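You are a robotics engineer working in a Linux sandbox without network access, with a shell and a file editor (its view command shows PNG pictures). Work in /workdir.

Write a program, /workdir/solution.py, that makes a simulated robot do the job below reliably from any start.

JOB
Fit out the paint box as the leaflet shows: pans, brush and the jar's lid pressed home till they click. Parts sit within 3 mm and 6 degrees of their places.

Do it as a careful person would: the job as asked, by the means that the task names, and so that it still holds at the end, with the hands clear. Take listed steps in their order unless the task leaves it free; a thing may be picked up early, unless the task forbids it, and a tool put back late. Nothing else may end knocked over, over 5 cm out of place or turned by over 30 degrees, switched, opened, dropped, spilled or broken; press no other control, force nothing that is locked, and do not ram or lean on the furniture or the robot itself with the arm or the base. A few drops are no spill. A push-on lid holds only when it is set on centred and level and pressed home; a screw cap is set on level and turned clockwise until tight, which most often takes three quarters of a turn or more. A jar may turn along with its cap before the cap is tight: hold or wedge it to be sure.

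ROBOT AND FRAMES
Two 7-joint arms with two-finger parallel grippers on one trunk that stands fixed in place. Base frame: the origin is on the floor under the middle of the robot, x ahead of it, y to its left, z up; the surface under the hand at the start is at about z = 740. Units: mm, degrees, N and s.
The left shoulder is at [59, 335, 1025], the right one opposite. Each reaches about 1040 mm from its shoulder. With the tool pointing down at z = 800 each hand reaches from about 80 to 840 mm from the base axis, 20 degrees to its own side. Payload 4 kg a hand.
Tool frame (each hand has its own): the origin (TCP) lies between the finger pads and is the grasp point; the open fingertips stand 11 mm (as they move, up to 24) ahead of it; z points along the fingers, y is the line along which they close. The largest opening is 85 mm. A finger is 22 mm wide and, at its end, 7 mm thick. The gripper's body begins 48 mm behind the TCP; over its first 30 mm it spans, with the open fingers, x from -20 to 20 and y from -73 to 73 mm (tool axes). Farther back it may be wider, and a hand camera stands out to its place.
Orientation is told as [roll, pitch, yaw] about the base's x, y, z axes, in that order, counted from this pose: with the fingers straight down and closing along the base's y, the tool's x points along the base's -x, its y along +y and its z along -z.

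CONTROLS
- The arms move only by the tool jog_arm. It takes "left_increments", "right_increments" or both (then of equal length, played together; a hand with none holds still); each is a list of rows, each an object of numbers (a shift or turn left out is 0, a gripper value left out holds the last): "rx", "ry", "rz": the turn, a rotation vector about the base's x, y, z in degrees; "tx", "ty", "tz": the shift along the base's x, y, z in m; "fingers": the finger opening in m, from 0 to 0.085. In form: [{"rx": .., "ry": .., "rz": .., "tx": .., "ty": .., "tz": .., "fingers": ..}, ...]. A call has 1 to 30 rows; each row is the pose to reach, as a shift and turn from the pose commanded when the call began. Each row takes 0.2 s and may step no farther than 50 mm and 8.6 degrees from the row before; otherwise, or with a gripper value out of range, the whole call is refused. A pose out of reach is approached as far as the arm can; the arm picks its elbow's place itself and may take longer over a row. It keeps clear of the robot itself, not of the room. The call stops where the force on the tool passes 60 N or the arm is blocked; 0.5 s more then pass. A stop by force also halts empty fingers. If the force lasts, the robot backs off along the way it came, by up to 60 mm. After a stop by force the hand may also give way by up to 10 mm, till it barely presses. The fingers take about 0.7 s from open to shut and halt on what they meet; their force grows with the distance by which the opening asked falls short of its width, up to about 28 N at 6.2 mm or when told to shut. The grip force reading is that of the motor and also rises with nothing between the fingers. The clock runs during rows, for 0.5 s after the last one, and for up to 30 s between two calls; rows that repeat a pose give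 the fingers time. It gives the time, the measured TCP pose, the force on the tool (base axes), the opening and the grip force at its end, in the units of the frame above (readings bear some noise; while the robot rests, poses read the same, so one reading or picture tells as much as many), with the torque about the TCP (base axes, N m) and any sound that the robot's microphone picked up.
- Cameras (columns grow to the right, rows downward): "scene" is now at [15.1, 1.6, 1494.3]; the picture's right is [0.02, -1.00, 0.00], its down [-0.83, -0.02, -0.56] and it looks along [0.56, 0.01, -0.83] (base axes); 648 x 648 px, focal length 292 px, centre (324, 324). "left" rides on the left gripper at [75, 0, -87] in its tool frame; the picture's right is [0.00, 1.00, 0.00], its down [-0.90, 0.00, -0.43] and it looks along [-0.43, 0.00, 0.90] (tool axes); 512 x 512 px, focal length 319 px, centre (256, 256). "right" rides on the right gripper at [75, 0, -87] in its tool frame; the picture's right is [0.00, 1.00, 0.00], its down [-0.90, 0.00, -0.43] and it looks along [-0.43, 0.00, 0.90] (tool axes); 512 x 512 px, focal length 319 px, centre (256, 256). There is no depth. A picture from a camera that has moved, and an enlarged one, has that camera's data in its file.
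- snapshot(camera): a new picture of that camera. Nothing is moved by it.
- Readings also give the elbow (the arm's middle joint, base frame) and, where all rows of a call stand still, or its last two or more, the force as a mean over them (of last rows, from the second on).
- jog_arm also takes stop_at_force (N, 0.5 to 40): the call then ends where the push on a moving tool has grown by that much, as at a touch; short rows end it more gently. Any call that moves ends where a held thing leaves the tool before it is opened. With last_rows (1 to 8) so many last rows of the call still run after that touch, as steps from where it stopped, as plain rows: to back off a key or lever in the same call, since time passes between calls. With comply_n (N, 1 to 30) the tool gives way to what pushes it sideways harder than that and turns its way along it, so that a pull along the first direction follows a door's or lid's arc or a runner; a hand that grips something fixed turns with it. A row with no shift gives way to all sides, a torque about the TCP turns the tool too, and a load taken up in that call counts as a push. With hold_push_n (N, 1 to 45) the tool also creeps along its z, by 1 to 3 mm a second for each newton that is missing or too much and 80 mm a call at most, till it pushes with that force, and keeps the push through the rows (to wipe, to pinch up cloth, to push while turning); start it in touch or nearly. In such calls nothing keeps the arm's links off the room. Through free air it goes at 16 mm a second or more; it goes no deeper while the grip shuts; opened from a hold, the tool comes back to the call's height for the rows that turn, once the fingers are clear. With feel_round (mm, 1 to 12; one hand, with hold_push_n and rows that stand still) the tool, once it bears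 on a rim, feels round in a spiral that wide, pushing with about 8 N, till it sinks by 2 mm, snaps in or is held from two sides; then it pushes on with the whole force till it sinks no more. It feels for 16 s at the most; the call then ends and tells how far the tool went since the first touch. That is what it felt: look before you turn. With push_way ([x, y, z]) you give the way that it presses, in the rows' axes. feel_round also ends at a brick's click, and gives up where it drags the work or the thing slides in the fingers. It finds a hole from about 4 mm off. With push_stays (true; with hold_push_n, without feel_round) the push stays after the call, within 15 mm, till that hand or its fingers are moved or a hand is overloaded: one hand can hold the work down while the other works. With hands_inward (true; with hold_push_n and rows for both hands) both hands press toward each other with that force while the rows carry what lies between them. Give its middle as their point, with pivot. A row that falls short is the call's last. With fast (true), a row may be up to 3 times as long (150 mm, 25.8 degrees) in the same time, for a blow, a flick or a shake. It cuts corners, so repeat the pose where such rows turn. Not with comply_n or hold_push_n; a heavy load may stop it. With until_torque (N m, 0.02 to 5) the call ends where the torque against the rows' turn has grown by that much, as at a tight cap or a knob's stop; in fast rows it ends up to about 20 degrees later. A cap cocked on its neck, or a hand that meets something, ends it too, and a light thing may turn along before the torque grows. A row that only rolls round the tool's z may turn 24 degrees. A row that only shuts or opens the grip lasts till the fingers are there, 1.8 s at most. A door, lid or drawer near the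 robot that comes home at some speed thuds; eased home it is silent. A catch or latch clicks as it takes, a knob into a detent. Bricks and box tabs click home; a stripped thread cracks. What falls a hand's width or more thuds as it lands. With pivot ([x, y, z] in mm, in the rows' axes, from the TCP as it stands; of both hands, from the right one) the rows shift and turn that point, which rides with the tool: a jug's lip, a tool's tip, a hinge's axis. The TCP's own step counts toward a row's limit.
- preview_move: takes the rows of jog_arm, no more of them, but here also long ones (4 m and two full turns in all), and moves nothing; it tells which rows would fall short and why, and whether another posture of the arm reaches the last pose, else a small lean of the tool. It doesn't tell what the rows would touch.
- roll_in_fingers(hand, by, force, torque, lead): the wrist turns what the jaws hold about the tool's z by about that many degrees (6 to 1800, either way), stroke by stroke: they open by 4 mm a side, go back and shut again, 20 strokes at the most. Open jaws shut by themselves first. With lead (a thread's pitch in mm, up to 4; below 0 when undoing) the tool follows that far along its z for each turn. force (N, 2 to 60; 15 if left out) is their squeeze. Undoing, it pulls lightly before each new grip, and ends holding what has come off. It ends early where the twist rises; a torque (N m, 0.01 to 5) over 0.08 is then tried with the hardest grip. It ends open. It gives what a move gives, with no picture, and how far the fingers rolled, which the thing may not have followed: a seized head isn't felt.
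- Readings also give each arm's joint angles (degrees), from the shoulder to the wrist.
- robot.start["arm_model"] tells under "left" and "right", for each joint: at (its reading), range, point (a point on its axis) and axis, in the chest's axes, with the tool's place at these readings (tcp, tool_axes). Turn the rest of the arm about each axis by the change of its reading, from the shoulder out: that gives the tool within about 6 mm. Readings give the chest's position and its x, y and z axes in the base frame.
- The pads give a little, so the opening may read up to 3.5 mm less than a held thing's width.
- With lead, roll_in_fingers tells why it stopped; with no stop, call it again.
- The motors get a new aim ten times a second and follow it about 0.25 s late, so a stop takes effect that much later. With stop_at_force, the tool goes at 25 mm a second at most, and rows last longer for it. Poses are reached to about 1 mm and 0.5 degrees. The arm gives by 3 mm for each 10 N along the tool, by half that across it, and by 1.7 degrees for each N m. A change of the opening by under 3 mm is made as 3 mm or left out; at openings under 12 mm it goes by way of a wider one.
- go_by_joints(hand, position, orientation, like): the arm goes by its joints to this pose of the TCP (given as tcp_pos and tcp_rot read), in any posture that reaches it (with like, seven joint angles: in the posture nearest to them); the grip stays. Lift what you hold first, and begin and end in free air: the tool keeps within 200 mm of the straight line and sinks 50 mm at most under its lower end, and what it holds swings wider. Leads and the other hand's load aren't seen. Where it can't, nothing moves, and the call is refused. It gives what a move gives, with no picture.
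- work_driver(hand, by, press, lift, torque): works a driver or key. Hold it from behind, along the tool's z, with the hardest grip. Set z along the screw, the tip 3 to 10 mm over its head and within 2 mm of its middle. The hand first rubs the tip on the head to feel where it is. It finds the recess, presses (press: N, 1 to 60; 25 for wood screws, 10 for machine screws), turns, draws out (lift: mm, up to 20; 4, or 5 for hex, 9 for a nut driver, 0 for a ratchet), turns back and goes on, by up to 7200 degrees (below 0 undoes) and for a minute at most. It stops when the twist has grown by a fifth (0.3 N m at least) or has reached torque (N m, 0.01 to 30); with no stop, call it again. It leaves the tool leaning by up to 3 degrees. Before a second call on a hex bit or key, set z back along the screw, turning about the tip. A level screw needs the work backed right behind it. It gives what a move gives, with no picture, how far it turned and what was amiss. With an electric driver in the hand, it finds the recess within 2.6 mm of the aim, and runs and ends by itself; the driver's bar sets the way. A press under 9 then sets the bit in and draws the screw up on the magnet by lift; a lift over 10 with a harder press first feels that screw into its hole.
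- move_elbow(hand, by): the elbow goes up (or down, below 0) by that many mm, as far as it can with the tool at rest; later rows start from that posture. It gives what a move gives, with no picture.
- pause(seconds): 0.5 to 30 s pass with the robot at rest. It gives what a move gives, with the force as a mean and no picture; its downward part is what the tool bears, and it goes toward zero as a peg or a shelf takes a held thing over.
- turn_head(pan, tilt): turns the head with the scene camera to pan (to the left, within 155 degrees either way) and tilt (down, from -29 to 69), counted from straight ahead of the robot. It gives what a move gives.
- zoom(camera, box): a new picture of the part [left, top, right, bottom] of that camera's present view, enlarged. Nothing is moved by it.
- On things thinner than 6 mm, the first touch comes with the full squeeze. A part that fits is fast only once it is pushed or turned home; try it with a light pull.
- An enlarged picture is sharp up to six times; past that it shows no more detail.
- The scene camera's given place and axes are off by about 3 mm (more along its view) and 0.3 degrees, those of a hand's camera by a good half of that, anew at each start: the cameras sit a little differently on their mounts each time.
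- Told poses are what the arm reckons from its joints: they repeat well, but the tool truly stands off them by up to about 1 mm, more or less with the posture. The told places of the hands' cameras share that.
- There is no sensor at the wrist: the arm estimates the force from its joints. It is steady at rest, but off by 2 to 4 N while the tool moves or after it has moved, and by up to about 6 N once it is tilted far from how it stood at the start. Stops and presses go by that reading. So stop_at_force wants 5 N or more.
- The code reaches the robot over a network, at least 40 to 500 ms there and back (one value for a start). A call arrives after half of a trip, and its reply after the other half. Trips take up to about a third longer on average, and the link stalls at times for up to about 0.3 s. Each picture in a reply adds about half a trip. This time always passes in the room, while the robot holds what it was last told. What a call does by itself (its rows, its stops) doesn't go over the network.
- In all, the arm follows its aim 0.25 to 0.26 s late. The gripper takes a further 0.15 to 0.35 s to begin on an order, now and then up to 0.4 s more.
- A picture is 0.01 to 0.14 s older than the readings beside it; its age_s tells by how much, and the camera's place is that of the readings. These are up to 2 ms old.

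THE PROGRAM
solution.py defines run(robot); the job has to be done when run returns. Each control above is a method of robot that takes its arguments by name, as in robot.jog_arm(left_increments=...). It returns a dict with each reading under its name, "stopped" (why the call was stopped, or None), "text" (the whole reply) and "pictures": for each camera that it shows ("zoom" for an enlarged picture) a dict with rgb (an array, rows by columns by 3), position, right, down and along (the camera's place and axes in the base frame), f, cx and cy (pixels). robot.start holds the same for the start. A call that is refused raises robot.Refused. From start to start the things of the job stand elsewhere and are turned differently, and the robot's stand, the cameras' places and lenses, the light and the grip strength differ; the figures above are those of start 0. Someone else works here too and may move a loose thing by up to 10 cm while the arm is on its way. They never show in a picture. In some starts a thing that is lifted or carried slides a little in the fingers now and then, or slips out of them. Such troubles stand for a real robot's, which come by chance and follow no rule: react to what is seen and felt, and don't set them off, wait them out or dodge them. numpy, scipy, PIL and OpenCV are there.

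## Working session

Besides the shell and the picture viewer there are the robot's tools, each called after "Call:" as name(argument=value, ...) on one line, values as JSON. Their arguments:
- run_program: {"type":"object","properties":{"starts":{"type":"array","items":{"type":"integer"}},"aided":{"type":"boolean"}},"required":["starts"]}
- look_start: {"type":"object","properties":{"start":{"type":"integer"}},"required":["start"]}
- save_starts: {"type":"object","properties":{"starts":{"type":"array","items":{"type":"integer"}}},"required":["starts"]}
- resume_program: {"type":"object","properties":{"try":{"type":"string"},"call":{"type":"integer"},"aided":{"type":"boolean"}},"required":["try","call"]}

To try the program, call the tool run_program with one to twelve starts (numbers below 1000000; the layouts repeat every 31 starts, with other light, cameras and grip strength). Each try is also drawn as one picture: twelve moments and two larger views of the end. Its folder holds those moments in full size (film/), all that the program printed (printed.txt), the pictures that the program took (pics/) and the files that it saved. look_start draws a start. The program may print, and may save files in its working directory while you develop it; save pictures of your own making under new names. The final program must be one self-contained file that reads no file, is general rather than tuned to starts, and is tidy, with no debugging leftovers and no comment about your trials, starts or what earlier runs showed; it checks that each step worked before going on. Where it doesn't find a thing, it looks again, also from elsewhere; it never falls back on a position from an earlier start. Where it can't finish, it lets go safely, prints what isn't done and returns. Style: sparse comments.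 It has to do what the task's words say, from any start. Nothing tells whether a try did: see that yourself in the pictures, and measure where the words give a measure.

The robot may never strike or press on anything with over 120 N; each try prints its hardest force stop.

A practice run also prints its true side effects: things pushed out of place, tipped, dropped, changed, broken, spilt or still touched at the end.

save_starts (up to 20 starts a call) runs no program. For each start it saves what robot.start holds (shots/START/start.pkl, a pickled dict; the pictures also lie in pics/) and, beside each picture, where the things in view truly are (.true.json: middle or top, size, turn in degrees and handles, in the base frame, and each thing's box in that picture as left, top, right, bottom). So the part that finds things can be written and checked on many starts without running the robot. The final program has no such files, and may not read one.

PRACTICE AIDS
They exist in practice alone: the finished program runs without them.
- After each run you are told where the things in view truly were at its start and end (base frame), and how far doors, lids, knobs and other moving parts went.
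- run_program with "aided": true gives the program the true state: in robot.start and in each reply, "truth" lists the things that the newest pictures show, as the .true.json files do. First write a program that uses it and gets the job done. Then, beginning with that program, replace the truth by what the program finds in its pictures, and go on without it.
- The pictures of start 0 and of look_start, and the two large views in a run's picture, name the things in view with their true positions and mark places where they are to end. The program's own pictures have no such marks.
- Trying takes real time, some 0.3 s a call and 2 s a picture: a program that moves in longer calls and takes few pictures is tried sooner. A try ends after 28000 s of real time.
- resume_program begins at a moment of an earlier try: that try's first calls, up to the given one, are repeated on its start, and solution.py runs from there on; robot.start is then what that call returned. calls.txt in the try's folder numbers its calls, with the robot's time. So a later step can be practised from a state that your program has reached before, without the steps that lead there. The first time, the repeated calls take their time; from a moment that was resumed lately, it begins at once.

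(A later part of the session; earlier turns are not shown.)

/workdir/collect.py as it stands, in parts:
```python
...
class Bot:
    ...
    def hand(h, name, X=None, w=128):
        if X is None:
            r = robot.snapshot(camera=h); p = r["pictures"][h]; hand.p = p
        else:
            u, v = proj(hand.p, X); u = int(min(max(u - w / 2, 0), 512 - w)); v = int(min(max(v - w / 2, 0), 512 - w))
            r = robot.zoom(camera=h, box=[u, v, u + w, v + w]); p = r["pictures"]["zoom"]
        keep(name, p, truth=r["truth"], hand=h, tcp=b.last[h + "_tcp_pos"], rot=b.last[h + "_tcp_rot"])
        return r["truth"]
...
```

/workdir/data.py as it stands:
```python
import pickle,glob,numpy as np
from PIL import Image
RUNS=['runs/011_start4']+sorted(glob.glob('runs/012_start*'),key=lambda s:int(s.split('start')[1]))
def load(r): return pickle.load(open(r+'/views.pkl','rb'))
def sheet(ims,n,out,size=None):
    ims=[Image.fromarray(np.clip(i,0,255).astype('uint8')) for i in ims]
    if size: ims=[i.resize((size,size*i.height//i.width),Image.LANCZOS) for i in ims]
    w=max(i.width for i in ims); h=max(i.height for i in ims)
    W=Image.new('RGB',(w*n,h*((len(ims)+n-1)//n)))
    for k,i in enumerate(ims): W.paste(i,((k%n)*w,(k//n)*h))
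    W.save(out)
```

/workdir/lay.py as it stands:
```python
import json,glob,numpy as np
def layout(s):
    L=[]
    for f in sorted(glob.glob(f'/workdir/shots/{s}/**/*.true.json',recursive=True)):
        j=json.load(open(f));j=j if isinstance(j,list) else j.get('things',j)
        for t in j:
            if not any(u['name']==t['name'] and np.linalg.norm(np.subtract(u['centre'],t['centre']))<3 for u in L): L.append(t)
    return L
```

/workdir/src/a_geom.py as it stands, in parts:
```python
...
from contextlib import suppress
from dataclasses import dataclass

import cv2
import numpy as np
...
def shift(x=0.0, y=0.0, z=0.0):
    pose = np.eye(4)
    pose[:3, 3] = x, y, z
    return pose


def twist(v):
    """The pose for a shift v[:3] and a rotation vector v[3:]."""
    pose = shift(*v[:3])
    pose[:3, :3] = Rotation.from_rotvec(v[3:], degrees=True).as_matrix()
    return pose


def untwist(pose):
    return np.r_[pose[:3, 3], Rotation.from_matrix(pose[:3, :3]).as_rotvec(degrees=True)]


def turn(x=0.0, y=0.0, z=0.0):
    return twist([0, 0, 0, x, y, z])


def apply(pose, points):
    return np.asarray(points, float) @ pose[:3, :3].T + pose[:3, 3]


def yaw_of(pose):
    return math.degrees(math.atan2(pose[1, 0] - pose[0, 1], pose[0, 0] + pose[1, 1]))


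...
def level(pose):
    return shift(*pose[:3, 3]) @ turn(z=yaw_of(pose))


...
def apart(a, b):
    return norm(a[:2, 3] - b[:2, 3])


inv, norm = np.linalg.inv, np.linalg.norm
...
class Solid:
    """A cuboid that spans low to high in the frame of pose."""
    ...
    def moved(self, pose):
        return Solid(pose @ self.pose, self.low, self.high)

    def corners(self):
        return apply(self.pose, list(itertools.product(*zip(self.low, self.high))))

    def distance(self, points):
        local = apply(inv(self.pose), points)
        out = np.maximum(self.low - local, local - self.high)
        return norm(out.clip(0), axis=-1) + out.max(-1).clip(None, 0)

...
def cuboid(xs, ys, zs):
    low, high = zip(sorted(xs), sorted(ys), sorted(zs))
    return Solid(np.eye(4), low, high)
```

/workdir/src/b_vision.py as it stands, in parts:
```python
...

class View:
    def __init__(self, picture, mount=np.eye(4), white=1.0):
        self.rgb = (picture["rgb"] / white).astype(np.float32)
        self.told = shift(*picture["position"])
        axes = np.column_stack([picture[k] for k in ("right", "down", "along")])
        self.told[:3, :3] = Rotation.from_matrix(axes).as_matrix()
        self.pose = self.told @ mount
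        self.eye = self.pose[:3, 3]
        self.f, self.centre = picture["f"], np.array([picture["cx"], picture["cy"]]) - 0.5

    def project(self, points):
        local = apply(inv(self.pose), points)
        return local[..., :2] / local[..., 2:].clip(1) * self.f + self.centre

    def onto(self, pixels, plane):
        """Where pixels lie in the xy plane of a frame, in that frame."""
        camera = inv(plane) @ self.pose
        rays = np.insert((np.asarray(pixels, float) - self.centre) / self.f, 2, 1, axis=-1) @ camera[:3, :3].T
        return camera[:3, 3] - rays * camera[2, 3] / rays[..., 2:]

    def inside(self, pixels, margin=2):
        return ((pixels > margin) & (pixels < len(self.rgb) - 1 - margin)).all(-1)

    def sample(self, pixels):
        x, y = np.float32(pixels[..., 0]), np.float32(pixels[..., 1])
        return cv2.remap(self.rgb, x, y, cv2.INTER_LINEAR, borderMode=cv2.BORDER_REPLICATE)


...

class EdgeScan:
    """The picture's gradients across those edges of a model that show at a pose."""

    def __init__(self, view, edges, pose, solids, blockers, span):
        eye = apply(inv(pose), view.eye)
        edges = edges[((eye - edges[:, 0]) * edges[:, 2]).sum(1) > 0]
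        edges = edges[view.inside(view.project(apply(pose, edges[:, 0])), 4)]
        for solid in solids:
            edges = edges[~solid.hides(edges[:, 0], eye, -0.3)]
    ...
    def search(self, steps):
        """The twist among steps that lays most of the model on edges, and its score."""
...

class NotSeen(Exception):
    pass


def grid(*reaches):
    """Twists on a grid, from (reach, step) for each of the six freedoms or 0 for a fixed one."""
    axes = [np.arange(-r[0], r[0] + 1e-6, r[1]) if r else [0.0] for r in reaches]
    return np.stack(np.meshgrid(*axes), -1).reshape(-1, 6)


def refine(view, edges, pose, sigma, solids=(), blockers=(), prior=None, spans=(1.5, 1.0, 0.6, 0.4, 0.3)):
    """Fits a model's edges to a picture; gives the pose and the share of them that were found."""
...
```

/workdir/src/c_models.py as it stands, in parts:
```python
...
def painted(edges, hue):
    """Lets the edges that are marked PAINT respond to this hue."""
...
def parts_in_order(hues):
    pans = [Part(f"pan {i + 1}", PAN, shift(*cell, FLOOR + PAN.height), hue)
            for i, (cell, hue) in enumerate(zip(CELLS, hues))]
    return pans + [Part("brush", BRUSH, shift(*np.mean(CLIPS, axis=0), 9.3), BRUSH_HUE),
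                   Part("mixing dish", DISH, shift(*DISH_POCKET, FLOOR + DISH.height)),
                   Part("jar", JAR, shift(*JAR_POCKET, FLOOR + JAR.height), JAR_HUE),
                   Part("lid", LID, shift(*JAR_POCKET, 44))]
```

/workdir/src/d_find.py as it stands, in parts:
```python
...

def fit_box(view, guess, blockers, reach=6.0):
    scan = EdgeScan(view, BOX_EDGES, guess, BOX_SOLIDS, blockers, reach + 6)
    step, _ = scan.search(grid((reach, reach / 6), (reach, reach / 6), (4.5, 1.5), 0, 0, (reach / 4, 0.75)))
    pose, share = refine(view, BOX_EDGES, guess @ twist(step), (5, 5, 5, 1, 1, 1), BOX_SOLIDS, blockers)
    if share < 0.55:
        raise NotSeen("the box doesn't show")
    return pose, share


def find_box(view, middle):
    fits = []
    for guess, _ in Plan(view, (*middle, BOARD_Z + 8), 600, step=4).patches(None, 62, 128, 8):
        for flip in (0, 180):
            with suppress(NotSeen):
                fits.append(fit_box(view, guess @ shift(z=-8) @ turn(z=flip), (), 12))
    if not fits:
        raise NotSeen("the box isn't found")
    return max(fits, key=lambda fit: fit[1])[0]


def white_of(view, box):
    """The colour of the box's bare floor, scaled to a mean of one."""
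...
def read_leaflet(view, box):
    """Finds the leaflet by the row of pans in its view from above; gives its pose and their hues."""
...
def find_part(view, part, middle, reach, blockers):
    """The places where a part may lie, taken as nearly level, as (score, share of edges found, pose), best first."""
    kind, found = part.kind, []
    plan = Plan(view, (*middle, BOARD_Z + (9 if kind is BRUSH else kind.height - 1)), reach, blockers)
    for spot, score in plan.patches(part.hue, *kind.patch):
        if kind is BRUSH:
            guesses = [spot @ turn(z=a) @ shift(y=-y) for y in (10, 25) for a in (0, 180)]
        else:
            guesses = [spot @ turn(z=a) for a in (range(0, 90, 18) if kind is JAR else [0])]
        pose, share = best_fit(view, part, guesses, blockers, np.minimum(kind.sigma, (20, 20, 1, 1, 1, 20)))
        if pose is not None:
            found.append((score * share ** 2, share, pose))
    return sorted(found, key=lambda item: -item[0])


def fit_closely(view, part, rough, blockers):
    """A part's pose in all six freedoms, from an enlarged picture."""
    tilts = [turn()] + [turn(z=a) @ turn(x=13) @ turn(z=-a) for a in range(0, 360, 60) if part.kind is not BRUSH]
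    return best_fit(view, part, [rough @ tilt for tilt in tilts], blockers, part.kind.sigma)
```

```bash
cd /workdir && python3 - <<'E'
s=open('src/a_geom.py').read()
s=s.replace('''    def distance(self, points):''','''    def skin(self, gap):
        axes = [np.linspace(a, b, math.ceil((b - a) / gap) + 1) for a, b in zip(self.low, self.high)]
        points = np.stack(np.meshgrid(*axes), -1).reshape(-1, 3)
        return apply(self.pose, points[((points == self.low) | (points == self.high)).any(1)])

    def distance(self, points):''')
s+='''

def clearance(points, solids, enough=20.0):
    low, high, least = points.min(0) - enough, points.max(0) + enough, enough
    for solid in solids:
        if (solid.bounds[0] < high).all() and (solid.bounds[1] > low).all():
            least = min(least, solid.distance(points).min())
    return least
'''
s=s.replace('''    def corners(self):
        return apply(self.pose, list(itertools.product(*zip(self.low, self.high))))
''','''    @cached_property
    def bounds(self):
        corners = apply(self.pose, list(itertools.product(*zip(self.low, self.high))))
        return corners.min(0), corners.max(0)
''').replace("from dataclasses import dataclass\n","from dataclasses import dataclass\nfrom functools import cache, cached_property\n")
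open('src/a_geom.py','w').write(s)
s=open('src/b_vision.py').read()
s=s.replace('''class NotSeen(Exception):
    pass


''','').replace('''class View:''','''class Trouble(Exception):
    """A step didn't work."""


class NotSeen(Trouble):
    pass


class View:''')
s=s.replace('''class EdgeScan:''','''def carried(edges, pose):
    edges = edges.copy()
    edges[:, :4] = edges[:, :4] @ pose[:3, :3].T
    edges[:, 0] += pose[:3, 3]
    return edges


class EdgeScan:''')
open('src/b_vision.py','w').write(s)
s=open('src/d_find.py').read()
a=s.index("def fit_box(");b=s.index("def find_box(")
s=s[:a]+'''def fit_box(view, guess, blockers, reach, sigma=(5, 5, 5, 1, 1, 1)):
    steps = grid((reach, 1), (reach, 1), (min(reach, 6), 1.5), 0, 0, (min(reach / 3, 3), 0.5))
    step, _ = EdgeScan(view, BOX_EDGES, guess, BOX_SOLIDS, blockers, reach + 8).search(steps)
    pose, share = refine(view, BOX_EDGES, guess @ twist(step), sigma, BOX_SOLIDS, blockers, guess)
    if share < 0.45:
        raise NotSeen("the box doesn't show")
    return pose, share


'''+s[b:]
s=s.replace("found.append((score * share ** 2, share, pose))","found.append((score * (share ** 2 if part.hue is None else (1 + share) / 2), pose))")
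s=s.replace('''"""The places where a part may lie, taken as nearly level, as (score, share of edges found, pose), best first."""''','''"""Where a part lies, taken as level, and a score for that."""''')
s=s.replace("    return sorted(found, key=lambda item: -item[0])",'''    score, pose = max(found, key=lambda item: item[0], default=(0, None))
    if score < 0.17:
        raise NotSeen(f"{part.name} isn't seen")
    return pose, score''')
s+='''

def fit_held(view, part, hand, load, blockers):
    """A held part's pose in the hand. It can only slide and swivel between the pads."""
    edges = carried(painted(part.kind.edges, part.hue), load)
    core = [solid.moved(load) for solid in part.kind.core]
    best = None, 0.0
    for swivel in (0, -12, 12, -24, 24):
        with suppress(NotSeen):
            guess = hand @ shift(z=-15) @ turn(y=swivel) @ shift(z=15)
            scan = EdgeScan(view, edges, guess, core, blockers, 16)
            pose = guess @ twist(scan.search(grid((8, 0.8), (0.8, 0.8), (6, 1), 0, (6, 2), (1, 1)))[0])
            fit = refine(view, edges, pose, (5, 0.7, 5, 1, 6, 1), core, blockers, hand)
            best = max(best, fit, key=lambda fit: fit[1])
        if best[1] > 0.8:
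            break
    if best[1] < 0.5:
        raise NotSeen(f"{part.name} doesn't show in the hand")
    return inv(hand) @ best[0] @ load, best[1]


def mount_from(sightings):
    """A hand camera's mounting error and the box's pose, from (view, the box as fitted in it)."""
    def misfit(v):
        box = shift(v[6], v[7], BOARD_Z) @ turn(z=v[8])
        errors = [untwist(inv(box) @ view.told @ twist(v[:6]) @ inv(view.pose) @ seen) for view, seen in sightings]
        return np.r_[np.ravel(np.divide(errors, (0.4, 0.4, 0.4, 0.1, 0.1, 0.1))), v[:6] / (1.5, 1.5, 2, 0.2, 0.2, 0.2)]

    first = sightings[0][1]
    v = least_squares(misfit, np.r_[np.zeros(6), first[:2, 3], yaw_of(first)]).x
    if abs(misfit(v)).max() > 5:
        raise NotSeen("the views of the box disagree")
    return twist(v[:6]), shift(v[6], v[7], BOARD_Z) @ turn(z=v[8])
'''
open('src/d_find.py','w').write(s)
E
cat > src/e_arm.py <<'E'


# ---------------------------------------------------------------- the robot

# A hand's frame: origin at the TCP, z back along the fingers, y the way they close, the camera towards -x.
WRIST = 309.5
REACH = 720.0
PAD = 11.0
HAND_CAMERA = cuboid((-92, -45), (-24, 24), (72, 115))


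def fingertip(opening):
    return 11 + 57.15 * (math.sqrt(1 - (opening / 114.3 - 0.0932) ** 2) - 0.7598)


def hand_solids(opening):
    tip, half = -fingertip(opening), opening / 2
    solids = [cuboid((-20, 20), (-73, 73), (48, 78)), cuboid((-45, 45), (-50, 50), (78, 200))]
    for s in (-1, 1):
        solids += [cuboid((-PAD, PAD), (s * half, s * (half + 7.5)), (tip, tip + 20)),
                   cuboid((-14, 14), (s * half, s * (half + 17)), (tip + 20, tip + 38)),
                   cuboid((-20, 20), (s * (half - 5), s * (half + 31)), (tip + 38, 48))]
    return solids


@cache
def hand_points(opening):
    return np.concatenate([solid.skin(5 if solid.low[2] < -5 else 20) for solid in hand_solids(opening) + [HAND_CAMERA]])


@dataclass
class Grip:
    pose: np.ndarray  # of the hand in the part's frame
    width: float
    lean: float
    fits_box: bool


@cache
def grips(kind):
    """The ways to hold a kind of part, with the hand leaning about the line along which it closes."""
    found = []
    for across, width in enumerate(kind.widths):
        for yaw, lean in itertools.product(np.arange(0, 360, min(kind.symmetry, 180)), range(-32, 33, 4)):
            slope = math.tan(math.radians(abs(lean)))
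            if kind.dip < 9 * slope:
                continue
            # The patch where pad and part overlap is centred on the part.
            length = min(2 * PAD, kind.dip / (slope + 1e-9))
            rest = kind.dip - length * slope
            side, corner = math.copysign(1, lean), length * (kind.dip + 2 * rest) / (3 * (kind.dip + rest))
            pose = (turn(z=yaw + 90 * (1 - across)) @ shift(side * corner, 0, -kind.dip) @ turn(y=lean)
                    @ shift(-side * PAD, 0, fingertip(width)))
            found.append(Grip(pose, width, lean, not across and abs(lean) <= 20))
    return found


class Link:
    """The robot's controls and its newest readings."""

    def __init__(self, robot):
        self.robot, self.readings, self.clicks = robot, dict(robot.start), 0

    def call(self, control, **arguments):
        try:
            reply = getattr(self.robot, control)(**arguments)
        except self.robot.Refused as why:
            raise Trouble(f"{control} was refused: {why}") from None
        self.readings.update(reply)
        self.clicks += any(word in str(reply.get("heard")) for word in ("snap", "click"))
        return reply


class Camera:
    def __init__(self, link, name):
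        self.link, self.name, self.mount, self.white = link, name, np.eye(4), 1.0
        self.whole = View(link.robot.start["pictures"][name])

    def snapshot(self):
        self.whole = View(self.link.call("snapshot", camera=self.name)["pictures"][self.name], self.mount, self.white)
        return self.whole

    def zoom(self, points):
        """An enlarged picture that holds these points; the camera must stand as in self.whole."""
        pixels, full = self.whole.project(points), len(self.whole.rgb)
        size = int(np.clip(np.ptp(pixels, axis=0).max(), full / 5, full))
        left, top = (int(u) for u in ((pixels.min(0) + pixels.max(0) - size) / 2).clip(0, full - size))
        reply = self.link.call("zoom", camera=self.name, box=[left, top, left + size, top + size])
        return View(reply["pictures"]["zoom"], self.mount, self.white)


class Arm:
    def __init__(self, link, side):
        self.link, self.side, self.sign = link, side, 1 if side == "left" else -1
        self.shoulder = np.add(link.readings["chest position"], (59, self.sign * 335, 0))
        self.rest = shift(420, self.sign * 500, 950) @ turn(z=self.sign * 90)
        self.camera = Camera(link, side)
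        self.lens = inv(self.pose) @ self.camera.whole.told
        self.held, self.load = None, None  # the part in the fingers and its pose in the hand

    def reading(self, name):
        return self.link.readings[f"{self.side}_{name}"]

    @property
    def pose(self):
        pose = shift(*self.reading("tcp_pos"))
        pose[:3, :3] = Rotation.from_euler("xyz", self.reading("tcp_rot"), degrees=True).as_matrix()
        return pose

    def solids(self):
        return [solid.moved(self.pose) for solid in hand_solids(self.reading("opening"))]

    def zoom(self, points):
        self.camera.whole.pose = self.pose @ self.lens
        return self.camera.zoom(points)

    def yaw(self, pose):
        """A pose's yaw, counted the way round that the last joint can turn."""
        return self.sign * ((self.sign * yaw_of(pose) + 40) % 360 - 40)

    def strain(self, pose, reach=REACH):
        """How near the arm is to its limits at a pose; infinite beyond them."""
        wrist = pose[:3, 3] + WRIST * pose[:3, 2] - self.shoulder
        length = norm(wrist)
        roll = self.sign * (self.yaw(pose) - math.degrees(math.atan2(wrist[1], wrist[0])))
        if not (300 < length < reach and 15 < roll < 260 and pose[2, 2] > 0.72):
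            return math.inf
        return max(0, length - 700) / 4 + max(0, abs(roll - 135) - 80) / 8

    def aimed(self, point, yaw, height):
        """A pose over a point, leaning towards the shoulder as far as it must to reach."""
        way = point[:2] - self.shoulder[:2]
        axis = np.array([way[1], -way[0]]) / norm(way)
        for lean in range(0, 44, 4):
            pose = shift(*point) @ turn(*(lean * axis)) @ turn(z=yaw) @ shift(z=height)
            if self.strain(pose, REACH - 10) < math.inf:
                return pose
        raise Trouble(f"the {self.side} hand can't look there")

    def between(self, start, goal, step):
        """Poses from start to goal, at most step mm and 7 degrees apart."""
        a, b = (np.r_[untwist(p @ turn(z=-self.yaw(p))), self.yaw(p)] for p in (start, goal))
        count = math.ceil(max(norm((b - a)[:3]) / step, (norm((b - a)[3:6]) + abs(b[6] - a[6])) / 7, 1))
        return [twist(v[:6]) @ turn(z=v[6]) for v in np.linspace(a, b, count + 1)[1:]]

    def jog(self, poses, opening=None, **options):
        start, rows = self.pose, []
        for pose in poses:
            step = np.r_[(pose - start)[:3, 3] / 1000, untwist(pose @ inv(start))[3:]]
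            rows.append(dict(zip(("tx", "ty", "tz", "rx", "ry", "rz"), step.tolist())))
            if opening is not None:
                rows[-1]["fingers"] = opening / 1000
        reply = self.link.call("jog_arm", **{f"{self.side}_increments": rows}, **options)
        if self.held and self.reading("opening") < min(self.held.kind.widths) - 4.5:
            self.held.pose, self.held = self.pose @ self.load, None
            raise Trouble("the part slipped out of the fingers")
        return reply["stopped"]

    def move(self, *goals, opening=None):
        """Goes through free air by way of these poses."""
        poses = []
        for start, goal in zip((self.pose, *goals), goals):
            poses += self.between(start, goal, 35) + [goal]
        for first in range(0, len(poses) - 1, 22):
            some = poses[:-1][first:first + 22]
            stopped = self.jog(some, opening)
            if stopped or norm((self.pose - some[-1])[:3, 3]) > 12:
                raise Trouble(f"the {self.side} arm didn't get there ({stopped or 'out of reach'})")

    def settle(self, goal):
        for _ in range(4):
            self.move(goal)
            if norm(untwist(inv(goal) @ self.pose) * (1, 1, 0.3, 0.3, 0.3, 0.5)) < 0.25:
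                break

    def feel(self, goal, force, step=1.5):
        """Goes towards a pose till the push has grown by force; tells whether it did."""
        start = self.pose
        step = max(step, norm((goal - start)[:3, 3]) / 28)
        return bool(self.jog(self.between(start, goal, step), stop_at_force=force))

    def fingers(self, opening):
        self.jog([self.pose], opening)

    def straighten(self):
        """Takes the resting pose, in the posture that the reach checks assume."""
        like = [-40 * self.sign, 20, -20 * self.sign, 103, 8 * self.sign, 59, 107 * self.sign]
        self.link.call("go_by_joints", hand=self.side, position=self.rest[:3, 3].tolist(),
                       orientation=[0, 0, self.sign * 90], like=like)
E
grep -h "joint angles" -r runs/012_start9/calls.txt | head -3; head -c 1500 runs/012_start9/calls.txt; python3 - <<'E'
import pickle
for s in (0,2,7,9,13):
    S=pickle.load(open(f'/workdir/shots/{s}/start.pkl','rb'));print(s,S['left_joint angles'],S['right_joint angles'],S['left_tcp_pos'],S['right_tcp_pos'],S['left_tcp_rot'],S['right_tcp_rot'],S['chest position'])
print(S['arm_model']['right']['axis'])
E
```

```text
1 3.1 s jog_arm
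2 6.1 s jog_arm
3 7.2 s turn_head
4 7.2 s snapshot
5 7.5 s zoom
6 7.6 s zoom
7 7.7 s zoom
8 11.3 s jog_arm
9 11.4 s snapshot
10 14.6 s jog_arm
11 14.7 s snapshot
12 17.5 s jog_arm
13 17.6 s snapshot
14 20.0 s jog_arm
15 22.3 s jog_arm
16 22.4 s snapshot
17 24.3 s jog_arm
18 24.4 s snapshot
19 24.5 s zoom
20 26.9 s jog_arm
21 28.8 s jog_arm
22 28.9 s snapshot
23 30.9 s jog_arm
24 31.0 s snapshot
25 31.1 s zoom
26 32.3 s jog_arm
27 34.9 s jog_arm
28 35.0 s snapshot
29 37.0 s jog_arm
30 37.0 s snapshot
31 37.1 s zoom
32 38.9 s jog_arm
33 40.5 s jog_arm
34 44.5 s jog_arm
35 44.5 s snapshot
36 47.8 s jog_arm
37 47.9 s snapshot
38 50.7 s jog_arm
39 50.8 s snapshot
40 53.2 s jog_arm
41 56.0 s jog_arm
42 56.0 s snapshot
43 58.0 s jog_arm
44 58.1 s snapshot
45 58.2 s zoom
46 60.3 s jog_arm
47 62.8 s jog_arm
48 62.9 s snapshot
49 64.1 s jog_arm
50 64.2 s snapshot
51 64.3 s zoom
52 65.5 s jog_arm
53 67.1 s jog_arm
54 67.2 s snapshot
55 69.1 s jog_arm
56 69.2 s snapshot
57 69.3 s zoom
58 70.5 s jog_arm
59 72.3 s jog_arm
60 72.4 s snapshot
61 73.6 s jog_arm
62 73.7 s snapshot
63 73.8 s zoom
0 [-16.0, 27.2, -44.4, 88.4, 19.6, 72.4, 148.8] [1.2, 20.8, -37.6, 84.5, 12.7, 79.1, 140.7] [492.9, 228.5, 998.3] [440.3, -132.4, 1051.9] [0.0, 0.0, 0.0] [0.0, 0.0, 0.1] [-0.1, -0.0, 1024.8]
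2 [133.3, -46.0, 80.0, 92.8, 45.4, 95.1, 127.6] [15.1, 22.6, -24.6, 78.4, 9.3, 81.0, 140.5] [460.1, 289.1, 1045.0] [450.5, -91.4, 1057.0] [-0.1, 0.0, 0.1] [0.0, 0.0, 0.0] [-0.2, -0.1, 1024.8]
7 [34.2, 26.7, 63.5, 82.5, -23.9, 85.2, -151.2] [22.4, 23.7, -17.0, 76.5, 6.9, 80.6, 140.9] [503.9, 372.9, 1060.2] [454.2, -70.7, 1051.5] [0.0, -0.1, 0.0] [0.0, -0.1, 0.0] [-0.1, -0.0, 1024.8]
9 [-30.7, 20.2, -53.2, 83.5, 16.1, 84.3, 157.6] [19.2, 22.0, -18.8, 76.8, 7.0, 82.3, 142.2] [463.5, 283.6, 1082.5] [451.4, -88.1, 1064.9] [0.0, 0.0, 0.0] [0.0, 0.0, -0.1] [-0.1, -0.2, 1024.8]
13 [-2.8, 19.4, -41.1, 81.6, 12.7, 83.7, 141.7] [-30.4, 34.5, -68.5, 89.8, 32.6, 78.1, 138.5] [436.8, 145.4, 1080.5] [484.2, -247.1, 1004.7] [0.0, 0.0, 0.2] [0.1, -0.1, 0.1] [-0.1, -0.0, 1024.8]
[[0.0, 0.0, 1.0], [0.5067, 0.8621, 0.0], [-0.4881, 0.2869, -0.8243], [-0.4761, 0.704, 0.527], [-0.7333, -0.6486, 0.2041], [-0.6625, 0.749, 0.0], [-0.0011, -0.0009, 1.0]]
```

```bash
cd /workdir && python3 - <<'E'
s=open('src/e_arm.py').read()
a=s.index("        like = [")
s=s[:a]+'''        self.link.call("go_by_joints", hand=self.side, position=self.rest[:3, 3].tolist(),
                       orientation=[0, 0, self.sign * 90], like=[-40, 20, -20, 103, 8, 59, 107])
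'''
open('src/e_arm.py','w').write(s)
E
cat > src/f_job.py <<'E'


# ---------------------------------------------------------------- the job

TABLE = cuboid((-1000, 2000), (-2000, 2000), (0, TABLE_Z))
STANDOFF = 45.0


def alike(kind, pose):
    """The poses in which a part looks as it does in this one."""
    return [pose @ turn(z=a) for a in np.arange(0, 360, kind.symmetry)]


def around(pose, kind, margin):
    return np.concatenate([Solid(pose, np.subtract(s.low, (margin, margin, 2)), np.add(s.high, (margin, margin, 2))).skin(500)
                           for s in kind.solids])


@dataclass
class Pick:
    arm: Arm
    grip: Grip
    opening: float
    spot: np.ndarray = None  # where the part is set down to be taken anew; None if it goes straight home


class Job:
    def __init__(self, robot):
        self.link = Link(robot)
        self.arms = [Arm(self.link, "left"), Arm(self.link, "right")]
        self.scene = Camera(self.link, "scene")
        self.box, self.leaflet, self.parts = None, None, []

    # ------------------------------------------------------------ what stands where

    def fixtures(self):
        board = level(self.box)
        board[2, 3] = BOARD_Z
        return ([solid.moved(board) for solid in BOX_SOLIDS + BRUSH_RESTS] + [LEAFLET.moved(self.leaflet)]
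                + [TABLE.moved(shift(z=-1.5)), BOARD.moved(board @ shift(z=-1.5))])

    def others(self, part):
        return [solid for other in self.parts if other is not part for solid in other.solids()]

    def obstacles(self, part):
        return self.fixtures() + self.others(part)

    def blockers(self, part):
        """What may hide a part, or pass for it."""
        solids = [LEAFLET.moved(self.leaflet)] + [solid for arm in self.arms for solid in arm.solids()]
        if part.hue is None:
            solids += [BOX_SOLIDS[0].moved(self.box @ shift(z=6))]
            solids += [s for other in self.parts if other.kind is DISH and other is not part for s in other.solids()]
        return solids

    def miss(self, part, pose):
        """How far a pose is from the part's home, as a twist there."""
        home = self.box @ part.home
        return min((untwist(inv(home) @ same) for same in alike(part.kind, pose)), key=lambda v: abs(v[5]))

    # ------------------------------------------------------------ moving about

    def travel(self, arm, goal, opening=None):
        """Goes to a pose by the lowest clear way, so that what slips has not far to fall."""
        points = hand_points(5 * math.ceil(max(opening or 0, arm.reading("opening")) / 5))
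        if arm.held:
            points = np.concatenate([points] + [solid.skin(6) for solid in arm.held.solids(arm.load)])
        solids, start = self.obstacles(arm.held), arm.pose

        def raised(pose, height):
            return shift(z=max(0, BOARD_Z + height - apply(pose, points)[:, 2].min())) @ pose

        for back, height in itertools.product((0, 80, 160), (28, 36, 45, 55, 70, 100, 140)):
            route = [raised(start, height), raised(goal, height)]
            if back:
                route[1:1] = [shift(x=-back) @ pose for pose in route]
            poses = [pose for a, b in zip(route, route[1:]) for pose in arm.between(a, b, 10)]
            if all(arm.strain(pose, REACH + 14) < math.inf and clearance(apply(pose, points), solids, 9) > 8
                   for pose in poses):
                arm.move(*[pose for pose in route if norm(pose - start) > 1 and norm(pose - goal) > 1], goal, opening=opening)
                return
        raise Trouble(f"the {arm.side} hand finds no clear way")

    def park(self, arm):
        if norm((arm.pose - arm.rest)[:3, 3]) > 20:
            self.travel(arm, arm.rest, 85)

    def use(self, arm):
        self.park(self.arms[1 - self.arms.index(arm)])

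    # ------------------------------------------------------------ looking

    def scene_views(self, tilt=48):
        self.link.call("turn_head", pan=0, tilt=tilt)
        self.scene.snapshot()
        return [(self.scene.zoom([(630, y - 360, BOARD_Z), (630, y + 360, BOARD_Z)]), (630, y)) for y in (-290, 290)]

    def begin(self):
        for arm in self.arms:
            arm.straighten()
        for tilt in (48, 40, 56):
            with suppress(NotSeen):
                views = self.scene_views(tilt)
                view = self.scene.zoom([(660, -380, BOARD_Z), (660, 380, BOARD_Z)])
                self.box = find_box(view, (630, 0))
                self.scene.white = white_of(view, self.box)
                view = self.scene.zoom(apply(self.box, [(160, -290, 0), (160, 290, 0), (300, 0, 270)]))
                self.leaflet, hues = read_leaflet(view, self.box)
                break
        else:
            raise NotSeen("the box or its leaflet isn't found")
        self.parts = parts_in_order(hues)
        rough = self.box
        for arm in self.arms:
            self.calibrate(arm)
        error = shift(*(self.box - rough)[:2, 3])
        self.scene.mount = inv(view.told) @ error @ view.told
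        self.leaflet = error @ self.leaflet
        self.survey()

    def calibrate(self, arm):
        """Finds the hand camera's mounting error and colour cast from views of the box."""
        self.use(arm)
        for yaws in ((30, 170), (60, 150), (45, 110, 180)):
            with suppress(NotSeen):
                sightings = []
                for yaw in yaws:
                    point = apply(self.box, (30 * math.cos(math.radians(yaw)), 50 * arm.sign, 0))
                    self.travel(arm, arm.aimed(point, yaw * arm.sign, 120), 85)
                    view = arm.camera.snapshot()
                    seen, _ = fit_box(view, self.box, arm.solids(), 15)
                    sightings.append((view, fit_box(view, seen, arm.solids(), 4)[0]))
                white = white_of(*sightings[0])
                arm.camera.mount, self.box = mount_from(sightings)
                arm.camera.white = white
                return
        raise NotSeen(f"the {arm.side} camera doesn't find the box")

    def survey(self):
        """Looks for all loose parts with the head camera."""
        for arm in self.arms:
            self.park(arm)
        views = self.scene_views()
        for part in self.parts:
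            if not part.seated:
                found = []
                for view, middle in views:
                    with suppress(NotSeen):
                        found.append(find_part(view, part, middle, 450, self.blockers(part)))
                part.pose = max(found, key=lambda item: item[1], default=[None])[0]

    def look_over(self, arm, part, point, yaw, height):
        """Looks for a part from above a point, and notes the parts that lie near it."""
        self.travel(arm, arm.aimed(point, yaw, height))
        view = arm.camera.snapshot()
        part.pose, _ = find_part(view, part, point[:2], 30 + height, self.blockers(part))
        for other in self.parts:
            if other is not part and not other.seated and other.pose is not None and apart(other.pose, part.pose) < 100:
                with suppress(NotSeen):
                    other.pose, _ = find_part(view, other, other.pose[:2, 3], 100, self.blockers(other))

    def locate(self, part):
        """Finds a part with a hand camera: where it was last seen, then anywhere."""
        for again in (False, True):
            if again or part.pose is None:
                self.survey()
            if part.pose is None:
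                break
            point, (arm, yaw) = part.pose[:3, 3], self.viewpoint(part)
            self.use(arm)
            for height in (130, 220):
                with suppress(NotSeen):
                    return self.look_over(arm, part, point, yaw, height)
                yaw = arm.sign * (60 if abs(yaw) > 110 else 150)
        for arm, x, y in itertools.product(self.arms, (480, 700), (80, 300, 520)):
            self.use(arm)
            with suppress(NotSeen):
                return self.look_over(arm, part, np.array([x, arm.sign * y, BOARD_Z]), arm.sign * 100, 220)
        raise NotSeen(f"{part.name} isn't found")

    def viewpoint(self, part):
        with suppress(Trouble):
            pick = self.plan(part)
            return pick.arm, pick.arm.yaw(part.pose @ pick.grip.pose)
        arm = self.arms[int(part.pose[1, 3] < 0)]
        return arm, arm.sign * 90

    def look_closely(self, arm, part, margin=14):
        view = arm.zoom(around(part.pose, part.kind, margin))
        blockers = self.blockers(part)
        pose, share = fit_closely(view, part, part.pose, arm.solids())
        if share < 0.7:
            pose, share = fit_closely(view, part, find_part(view, part, part.pose[:2, 3], 100, blockers)[0], arm.solids())
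        if share < 0.6:
            raise NotSeen(f"{part.name} isn't where it was")
        part.pose = min(alike(part.kind, pose), key=lambda same: norm(same - part.pose))

    def look_at_load(self, arm):
        view = arm.zoom(around(arm.pose @ arm.load, arm.held.kind, 10))
        arm.load, _ = fit_held(view, arm.held, arm.pose, arm.load, arm.solids())

    def look_at_box(self, arm):
        blockers = arm.solids() + self.others(arm.held) + (arm.held.solids(arm.pose @ arm.load) if arm.held else [])
        self.box, _ = fit_box(arm.camera.snapshot(), self.box, blockers, 2, (2, 2, 0.7, 0.3, 0.3, 0.7))
        for part in self.parts:
            if part.seated:
                part.pose = self.box @ part.home

    # ------------------------------------------------------------ choosing a grip

    def picks(self, part, pose):
        """The grips that each arm can reach at a pose, easiest first."""
        found = []
        for arm, grip in itertools.product(self.arms, grips(part.kind)):
            hand = pose @ grip.pose
            cost = arm.strain(hand) + arm.strain(hand @ shift(z=STANDOFF), REACH + 10) / 4 + abs(grip.lean) / 2
            if cost < math.inf:
                cost += min(norm((hand @ shift(z=STANDOFF) - arm.pose)[:3] * (30, 30, 30, 1)) / 8, 4)
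                found.append((cost, arm, grip))
        return sorted(found, key=lambda item: item[0])

    def opening_for(self, hand, grip, solids):
        """The widest opening with which the fingers pass round a part, if there is one."""
        for room, least in ((16, 3), (10, 2), (6, 0.7)):
            points = hand_points(grip.width + room)
            if all(clearance(apply(hand @ shift(z=z), points), solids, 4) > min(least, 2 if z == 0 else 3) for z in (0, 15, 30)):
                return grip.width + room

    def homeward(self, part, arm, load):
        """The easiest pose of the hand that puts a part home, and its cost."""
        hands = [home @ inv(load) for home in alike(part.kind, self.box @ part.home)]
        costs = [arm.strain(hand) + abs(arm.yaw(hand) - arm.sign * 90) / 20 for hand in hands]
        return hands[int(np.argmin(costs))], min(costs)

    def straight_home(self, part, pose, solids):
        ranked = [(cost + self.homeward(part, arm, inv(grip.pose))[1], arm, grip)
                  for cost, arm, grip in self.picks(part, pose) if grip.fits_box]
        for cost, arm, grip in sorted(ranked, key=lambda item: item[0]):
            if cost < math.inf and (opening := self.opening_for(pose @ grip.pose, grip, solids)):
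                return Pick(arm, grip, opening)

    def free_spots(self, part, solids):
        """Level poses with room round them, on the board before the box or else on the table."""
        box = level(self.box)
        for (x, z), y, yaw in itertools.product(((-128, BOARD_Z), (-260, TABLE_Z)), (0, 50, -50, 100, -100, 150, -150, 220, -220),
                                                (0, 90, 45, -45)):
            spot = shift(*apply(box, (x, y - box[1, 3], 0))[:2], z + part.kind.height) @ turn(z=yaw_of(box) + yaw)
            points = np.concatenate([solid.skin(10) for solid in part.solids(spot)])
            if clearance(points, solids[:-len(solids)] + self.others(part) + solids[:len(BOX_SOLIDS) + 2], 25) > 22:
                yield spot

    def by_way_of(self, part, arm, grip, spots, solids):
        for spot in spots:
            hand = spot @ grip.pose
            if arm.strain(hand) < 6 and self.opening_for(hand, grip, solids):
                return spot

    def plan(self, part):
        solids = self.obstacles(part)
        if pick := self.straight_home(part, part.pose, solids):
            return pick
        spots = list(itertools.islice((spot for free in self.free_spots(part, solids) for spot in (free, free @ turn(z=180))
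                                       if self.straight_home(part, spot, solids)), 12))
        for _, arm, grip in self.picks(part, part.pose):
            if opening := self.opening_for(part.pose @ grip.pose, grip, solids):
                if (spot := self.by_way_of(part, arm, grip, spots, solids)) is not None:
                    return Pick(arm, grip, opening, spot)
        raise Trouble(f"no grip on {part.name} is free")

    # ------------------------------------------------------------ handling

    def take(self, part):
        self.locate(part)
        pick = self.plan(part)
        for _ in range(4):
            arm = pick.arm
            self.use(arm)
            self.travel(arm, part.pose @ pick.grip.pose @ shift(z=STANDOFF), pick.opening)
            self.look_closely(arm, part)
            pick = self.plan(part)
            hand = part.pose @ pick.grip.pose
            off = untwist(inv(hand @ shift(z=STANDOFF)) @ arm.pose)
            if pick.arm is arm and norm(off[:3]) < 25 and norm(off[3:]) < 25:
                break
        else:
            raise Trouble(f"no steady grip on {part.name} is found")
        arm.move(hand @ shift(z=STANDOFF - 10), opening=pick.opening)
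        if arm.feel(hand, 10, 4) and (inv(hand) @ arm.pose)[2, 3] > 1.5:
            raise Trouble(f"the fingers met something above {part.name}")
        if abs((inv(hand) @ arm.pose)[2, 3]) > 0.5:
            arm.move(hand)
        arm.fingers(0)
        if not -3.5 < arm.reading("opening") - pick.grip.width < 2.5:
            arm.fingers(pick.opening)
            raise Trouble(f"{part.name} isn't between the fingers as it should be")
        arm.held, arm.load = part, inv(arm.pose) @ part.pose
        arm.load[1, 3] = 0
        return pick

    def let_go(self, arm, room):
        part, arm.held = arm.held, None
        part.pose = arm.pose @ arm.load
        arm.fingers(arm.reading("opening") + room)
        arm.move(arm.pose @ shift(z=15), arm.pose @ shift(z=STANDOFF))

    def set_down(self, arm, spot):
        self.travel(arm, shift(z=28) @ spot @ inv(arm.load))
        with suppress(NotSeen):
            self.look_at_load(arm)
        hand = spot @ inv(arm.load)
        arm.move(shift(z=6) @ hand)
        arm.feel(shift(z=-9) @ hand, 6)
        self.let_go(arm, 10)

    def insert(self, arm, part):
        kind = part.kind
        hand, _ = self.homeward(part, arm, arm.load)
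        self.travel(arm, shift(z=kind.sink + 18) @ hand)
        self.look_at_box(arm)
        self.look_at_load(arm)
        hand, cost = self.homeward(part, arm, arm.load)
        clicks = self.link.clicks

        def left():
            return (arm.pose - hand)[2, 3]

        arm.settle(shift(z=kind.sink + 2.5) @ hand)
        arm.feel(shift(z=-6) @ hand, 7)
        if left() > kind.sink - 2.5:
            arm.jog([arm.pose] * 5, hold_push_n=12, feel_round=3, push_way=[0, 0, -1])
        if left() > kind.sink - 2.5:
            raise Trouble(f"{part.name} doesn't go into its place")
        if kind.clicks and self.link.clicks == clicks:
            arm.feel(shift(z=-20) @ arm.pose, 22)
        self.let_go(arm, 4.5 if kind in (DISH, BRUSH) else 8)
        self.look_at_box(arm)
        self.look_closely(arm, part)
        miss = self.miss(part, part.pose)
        part.seated = norm(miss[:3]) < 2.5 and (self.link.clicks > clicks or not kind.clicks)

    def advance(self, part):
        pick = self.take(part)
        if pick.spot is None:
            self.insert(pick.arm, part)
        else:
            self.set_down(pick.arm, pick.spot)

    def recover(self):
        for arm in self.arms:
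            if arm.held:
                solids = self.obstacles(arm.held)
                for spot in self.free_spots(arm.held, solids):
                    if arm.strain(spot @ inv(arm.load)) < math.inf:
                        self.set_down(arm, spot)
                        break
            if arm.pose[2, 3] < BOARD_Z + 70:
                arm.move(shift(z=50) @ arm.pose)

    def fit_in(self, part):
        for _ in range(8):
            try:
                self.advance(part)
            except Trouble as why:
                print(f"{part.name}: {why}")
                with suppress(Trouble):
                    self.recover()
            if part.seated:
                return
        raise Trouble(f"{part.name} can't be fitted")


def run(robot):
    job = Job(robot)
    try:
        job.begin()
        for part in job.parts:
            job.fit_in(part)
    except Trouble as why:
        print("Stopped:", why)
    for arm in job.arms:
        with suppress(Trouble):
            job.park(arm)
    missing = [part.name for part in job.parts if not part.seated]
    print("Not done: " + ", ".join(missing) if missing else "The paint box is fitted out.")
E
cat > dbg.py <<'E'


# ---- debug hooks (not part of the final file)
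import pickle as _pk, time as _tm, traceback as _tb
np.set_printoptions(precision=2, suppress=True, linewidth=200)
_LOG = open("log.txt", "w", buffering=1); _N = [0]; _J = []; _REC = []
def _log(*a): print(*a, file=_LOG)
_call = Link.call
def _dcall(self, control, **k):
    r = _call(self, control, **k); _N[0] += 1
    if control == "jog_arm":
        h = "left" if "left_increments" in k else "right"; o = {a: b for a, b in k.items() if "incr" not in a}
        extra = [l[:200] for l in r["text"].split("\n") if not l.startswith(("left_", "right_", "chest", "head", "t:", h + " joints", "stopped"))]
        _log(f"  #{_N[0]} t{r['t']:.0f} {h[0]} n{len(k[h + '_increments'])}", o or "", r[h + "_tcp_pos"], r[h + "_tcp_rot"], "F", r[h + "_force"], "op", r[h + "_opening"], str(r["stopped"])[:60] if r["stopped"] else "", extra or "")
    elif control == "go_by_joints": _log(f"  #{_N[0]}", control, r[k["hand"] + "_joint angles"], r[k["hand"] + "_tcp_pos"], r["stopped"])
    else: _log(f"  #{_N[0]}", control, k, r.get("heard") or "")
    return r
Link.call = _dcall
def _truth(part, pose):
    T = _J[0].link.readings.get("truth") or []
    nm = {"brush": "travel brush", "jar": "water jar", "lid": "jar lid", "mixing dish": "mixing dish"}.get(part.name, "paint pan")
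    c = apply(pose, [0, 0, {"brush": 0, "jar": -8.5}.get(part.name, -part.kind.height / 2)])
    T = [t for t in T if t["name"] == nm]
    if not T: return ""
    t = min(T, key=lambda t: norm(c - t["centre"])); return f"truth {t['centre']} y{t['yaw']} t{t['tilt']} err {c - t['centre']}"
def _wrapf(name, show):
    f = globals()[name]
    def g(*a, **k):
        t0 = _tm.time()
        try: r = f(*a, **k)
        except Trouble as e:
            _log(" ", name, "!!", e); _REC.append((_N[0], name, a, None)); raise
        _log(" ", name, show(a, r), f"{_tm.time() - t0:.1f}s")
        if name in ("fit_held", "fit_box", "fit_closely"): _REC.append((_N[0], name, a, r))
        return r
    globals()[name] = g
_wrapf("fit_box", lambda a, r: (untwist(r[0]), round(float(r[1]), 2)))
_wrapf("find_part", lambda a, r: f"{a[1].name} {untwist(r[0])} s{r[1]:.2f}")
_wrapf("fit_closely", lambda a, r: f"{a[1].name} {None if r[0] is None else untwist(r[0])} q{r[1]:.2f} " + (_truth(a[1], r[0]) if r[0] is not None else ""))
_wrapf("fit_held", lambda a, r: f"{a[1].name} slip {untwist(r[0] @ inv(a[3]))} q{r[1]:.2f} " + _truth(a[1], a[2] @ r[0]))
_wrapf("mount_from", lambda a, r: (untwist(r[0]), untwist(r[1])))
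def _wrapm(name, show=None):
    f = getattr(Job, name)
    def g(self, *a, **k):
        if not _J: _J.append(self)
        if not show: _log(name, [getattr(x, "name", getattr(x, "side", "")) for x in a])
        t0 = _tm.time()
        try: r = f(self, *a, **k)
        except Trouble as e: _log(" ", name, "!!", e); raise
        if show: _log(" ", name, show(self, a, r), f"{_tm.time() - t0:.1f}s")
        return r
    setattr(Job, name, g)
for _n in ("begin", "survey", "take", "insert", "set_down", "recover"): _wrapm(_n)
_wrapm("plan", lambda s, a, r: f"{r.arm.side} lean {r.grip.lean} w{r.grip.width} op{r.opening} yaw {r.arm.yaw(a[0].pose @ r.grip.pose):.0f} spot {None if r.spot is None else untwist(r.spot)[[0, 1, 5]]}")
_wrapm("miss", lambda s, a, r: f"{a[0].name} {r}")
_settle = Arm.settle
def _dsettle(self, goal):
    _settle(self, goal); _log("  settle", untwist(goal)[:3], "err", untwist(self.pose @ inv(goal))[3:], (self.pose - goal)[:3, 3])
Arm.settle = _dsettle
_run = run
def run(robot):
    try: _run(robot)
    except Exception: _tb.print_exc(); _log(_tb.format_exc()); print(_tb.format_exc()[-1500:])
    def plain(x):
        if isinstance(x, View): return dict(view=1, rgb=np.float16(x.rgb) if 0 else np.uint8((x.rgb * 0.8).clip(0, 255)), told=x.told, pose=x.pose, f=x.f, centre=x.centre)
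        if isinstance(x, Part): return dict(part=x.name, hue=x.hue)
        if isinstance(x, Solid): return dict(solid=(x.pose, x.low, x.high))
        if isinstance(x, (list, tuple)): return [plain(y) for y in x]
        return x
    _pk.dump(plain(_REC), open("rec.pkl", "wb"))
    print("calls", _N[0], "t", _J[0].link.readings["t"] if _J else 0)
E
cat > build.py <<'E'
import glob,sys
s=''.join(open(f).read() for f in sorted(glob.glob('/workdir/src/[a-z]_*.py')))
for f in sys.argv[1:]: s+=open(f).read()
compile(s,'solution.py','exec');open('/workdir/solution.py','w').write(s);print(len(s.splitlines()),'lines')
E
python3 build.py dbg.py
cat > t10.py <<'E'
from dev import *
from lay import layout
import time,sys
class Rb:
    Refused=KeyError
for s in range(int(sys.argv[1]),31,2):
    rb=Rb();rb.start=pickle.load(open(f'shots/{s}/start.pkl','rb'));J=Job(rb);L=layout(s)
    B=[t for t in L if t['name']=='paint box'][0]['centre'];J.box=shift(B[0],B[1],746);J.leaflet=J.box@shift(188,-135,49.5)
    J.parts=parts_in_order([45,21,358,335,262,226,185,115]);P=[t for t in L if t['name']=='paint pan']
    for p in J.parts:
        nm={'brush':'travel brush','mixing dish':'mixing dish','jar':'water jar','lid':'jar lid'}.get(p.name)
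        t=[t for t in L if t['name']==nm][0] if nm else P.pop() if P else None
        if t: p.pose=shift(*t['centre'])@turn(z=t['yaw']+90)@shift(z={'brush':0,'jar':8.5}.get(p.name,p.kind.height/2))
    out=[];t0=time.time()
    for p in J.parts:
        if p.pose is None: continue
        o=''
        for i in range(3):
            try: k=J.plan(p)
            except Trouble as e: o+='FAIL';break
            o+=f"{k.arm.side[0].upper()}{k.grip.lean or ''}{'s' if k.grip.width==28 else ''}{'' if k.opening-k.grip.width==16 else '*'}"
            if k.spot is None: break
            p.pose=k.spot;o+='>'
        p.pose=J.box@p.home;p.seated=True;out.append(o)
    print(s,B[:2],' '.join(out),round(time.time()-t0,1))
E
export OMP_NUM_THREADS=1 OPENBLAS_NUM_THREADS=1; python3 t10.py 0 > /tmp/a.txt 2>&1 & python3 t10.py 1; wait; cat /tmp/a.txt
```

```text
1235 lines
1 [643.0, -40.0] L L L4 L8 L12 R R20 R16 R R R R 1.2
3 [643.0, 60.0] L L L L L L L8 L12 R R8 R R 1.0
5 [643.0, -40.0] L L8 L4 L8 L12 L20 R16 R16 R R R4 R 1.1
7 [693.0, 60.0] L L20 L* L4 L12 L16 L16s>R16 L>R8 R8 R20 R R 2.1
9 [643.0, 60.0] L L8 L L L8s>L L L8* L12 R R16 R R 1.7
11 [643.0, -40.0] L L L4 L8* L12 R L20 R-20 R R R R 1.0
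13 [643.0, -140.0] L8 L8 R R-4 L12>R R R16 R R R R R 1.6
15 [643.0, 60.0] L L4 L L L8s>L L L8 L12 R R4 R R 1.5
17 [643.0, 60.0] L L L L L8 L L8 L12 R R8 R R 1.0
19 [643.0, 60.0] L L12s*>L L L L L4 L8 L12 R R8 R R 1.6
21 [643.0, 60.0] L L-4 L L L8s>L L L8 L12 R R16 R R 1.6
23 [643.0, -40.0] L L8s>L L4 L8 L16 R L20 L8s>R R R R R 2.0
25 [693.0, 10.0] L L16 L8 L16 L20 L>R12 L4s>R8 R20 R R16 R R 2.1
27 [643.0, 60.0] L L L L L L4 L8 R R8 R R 1.1
29 [643.0, -90.0] L L R L16 L20 L>R R12 L4s>R R R4 R R 2.2
0 [643.0, -90.0] L L4 R L16 L20 L>R L8s>R R12 R R R R 2.7
2 [643.0, -40.0] L L L4 L8 L12 L20 L20 R-20 R R R R 1.0
4 [643.0, 60.0] L L L L L L L8 L12 R R8 R R 1.1
6 [643.0, -40.0] L L8 L4 L8 L12 L20 L20 R20 R R-8 R R 1.0
8 [643.0, 10.0] L L L L L4 R L16 L20 R R R R 1.1
10 [643.0, -40.0] L L8s>L L4 L8 L12 R20 L20 R16 R R8 R R 1.5
12 [643.0, -40.0] L L4 L4 L8 L12 L16 R20 R20 R R R R 1.0
14 [643.0, -40.0] L L8 L4 L8 L8 R R20 R20 R R R R 0.9
16 [643.0, 60.0] L L4 L L L L L8 L12 R R8 R R 1.0
18 [643.0, 60.0] L L-12* L L L8 L L8 L12 R FAIL R R 1.3
20 [643.0, -40.0] L L L4 L8 L12 R L20 L16>R R R R4 R 1.5
22 [643.0, -90.0] L L4 L12 L16 L20 R R12s>R L8s>R R R R8 R 1.8
24 [643.0, -40.0] L L L4 L8 L16 L20 L20 R16 R R R R 0.9
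26 [693.0, 10.0] L L12 L8 L16 L20 R12 L16s>R8 L>R R R12 R R 2.1
28 [643.0, 60.0] L L8 L L L L L8 L12 R R8 R R 1.0
30 [643.0, -90.0] L L8 R L16 L20 L>R R20 R8 R R R R 1.8
```

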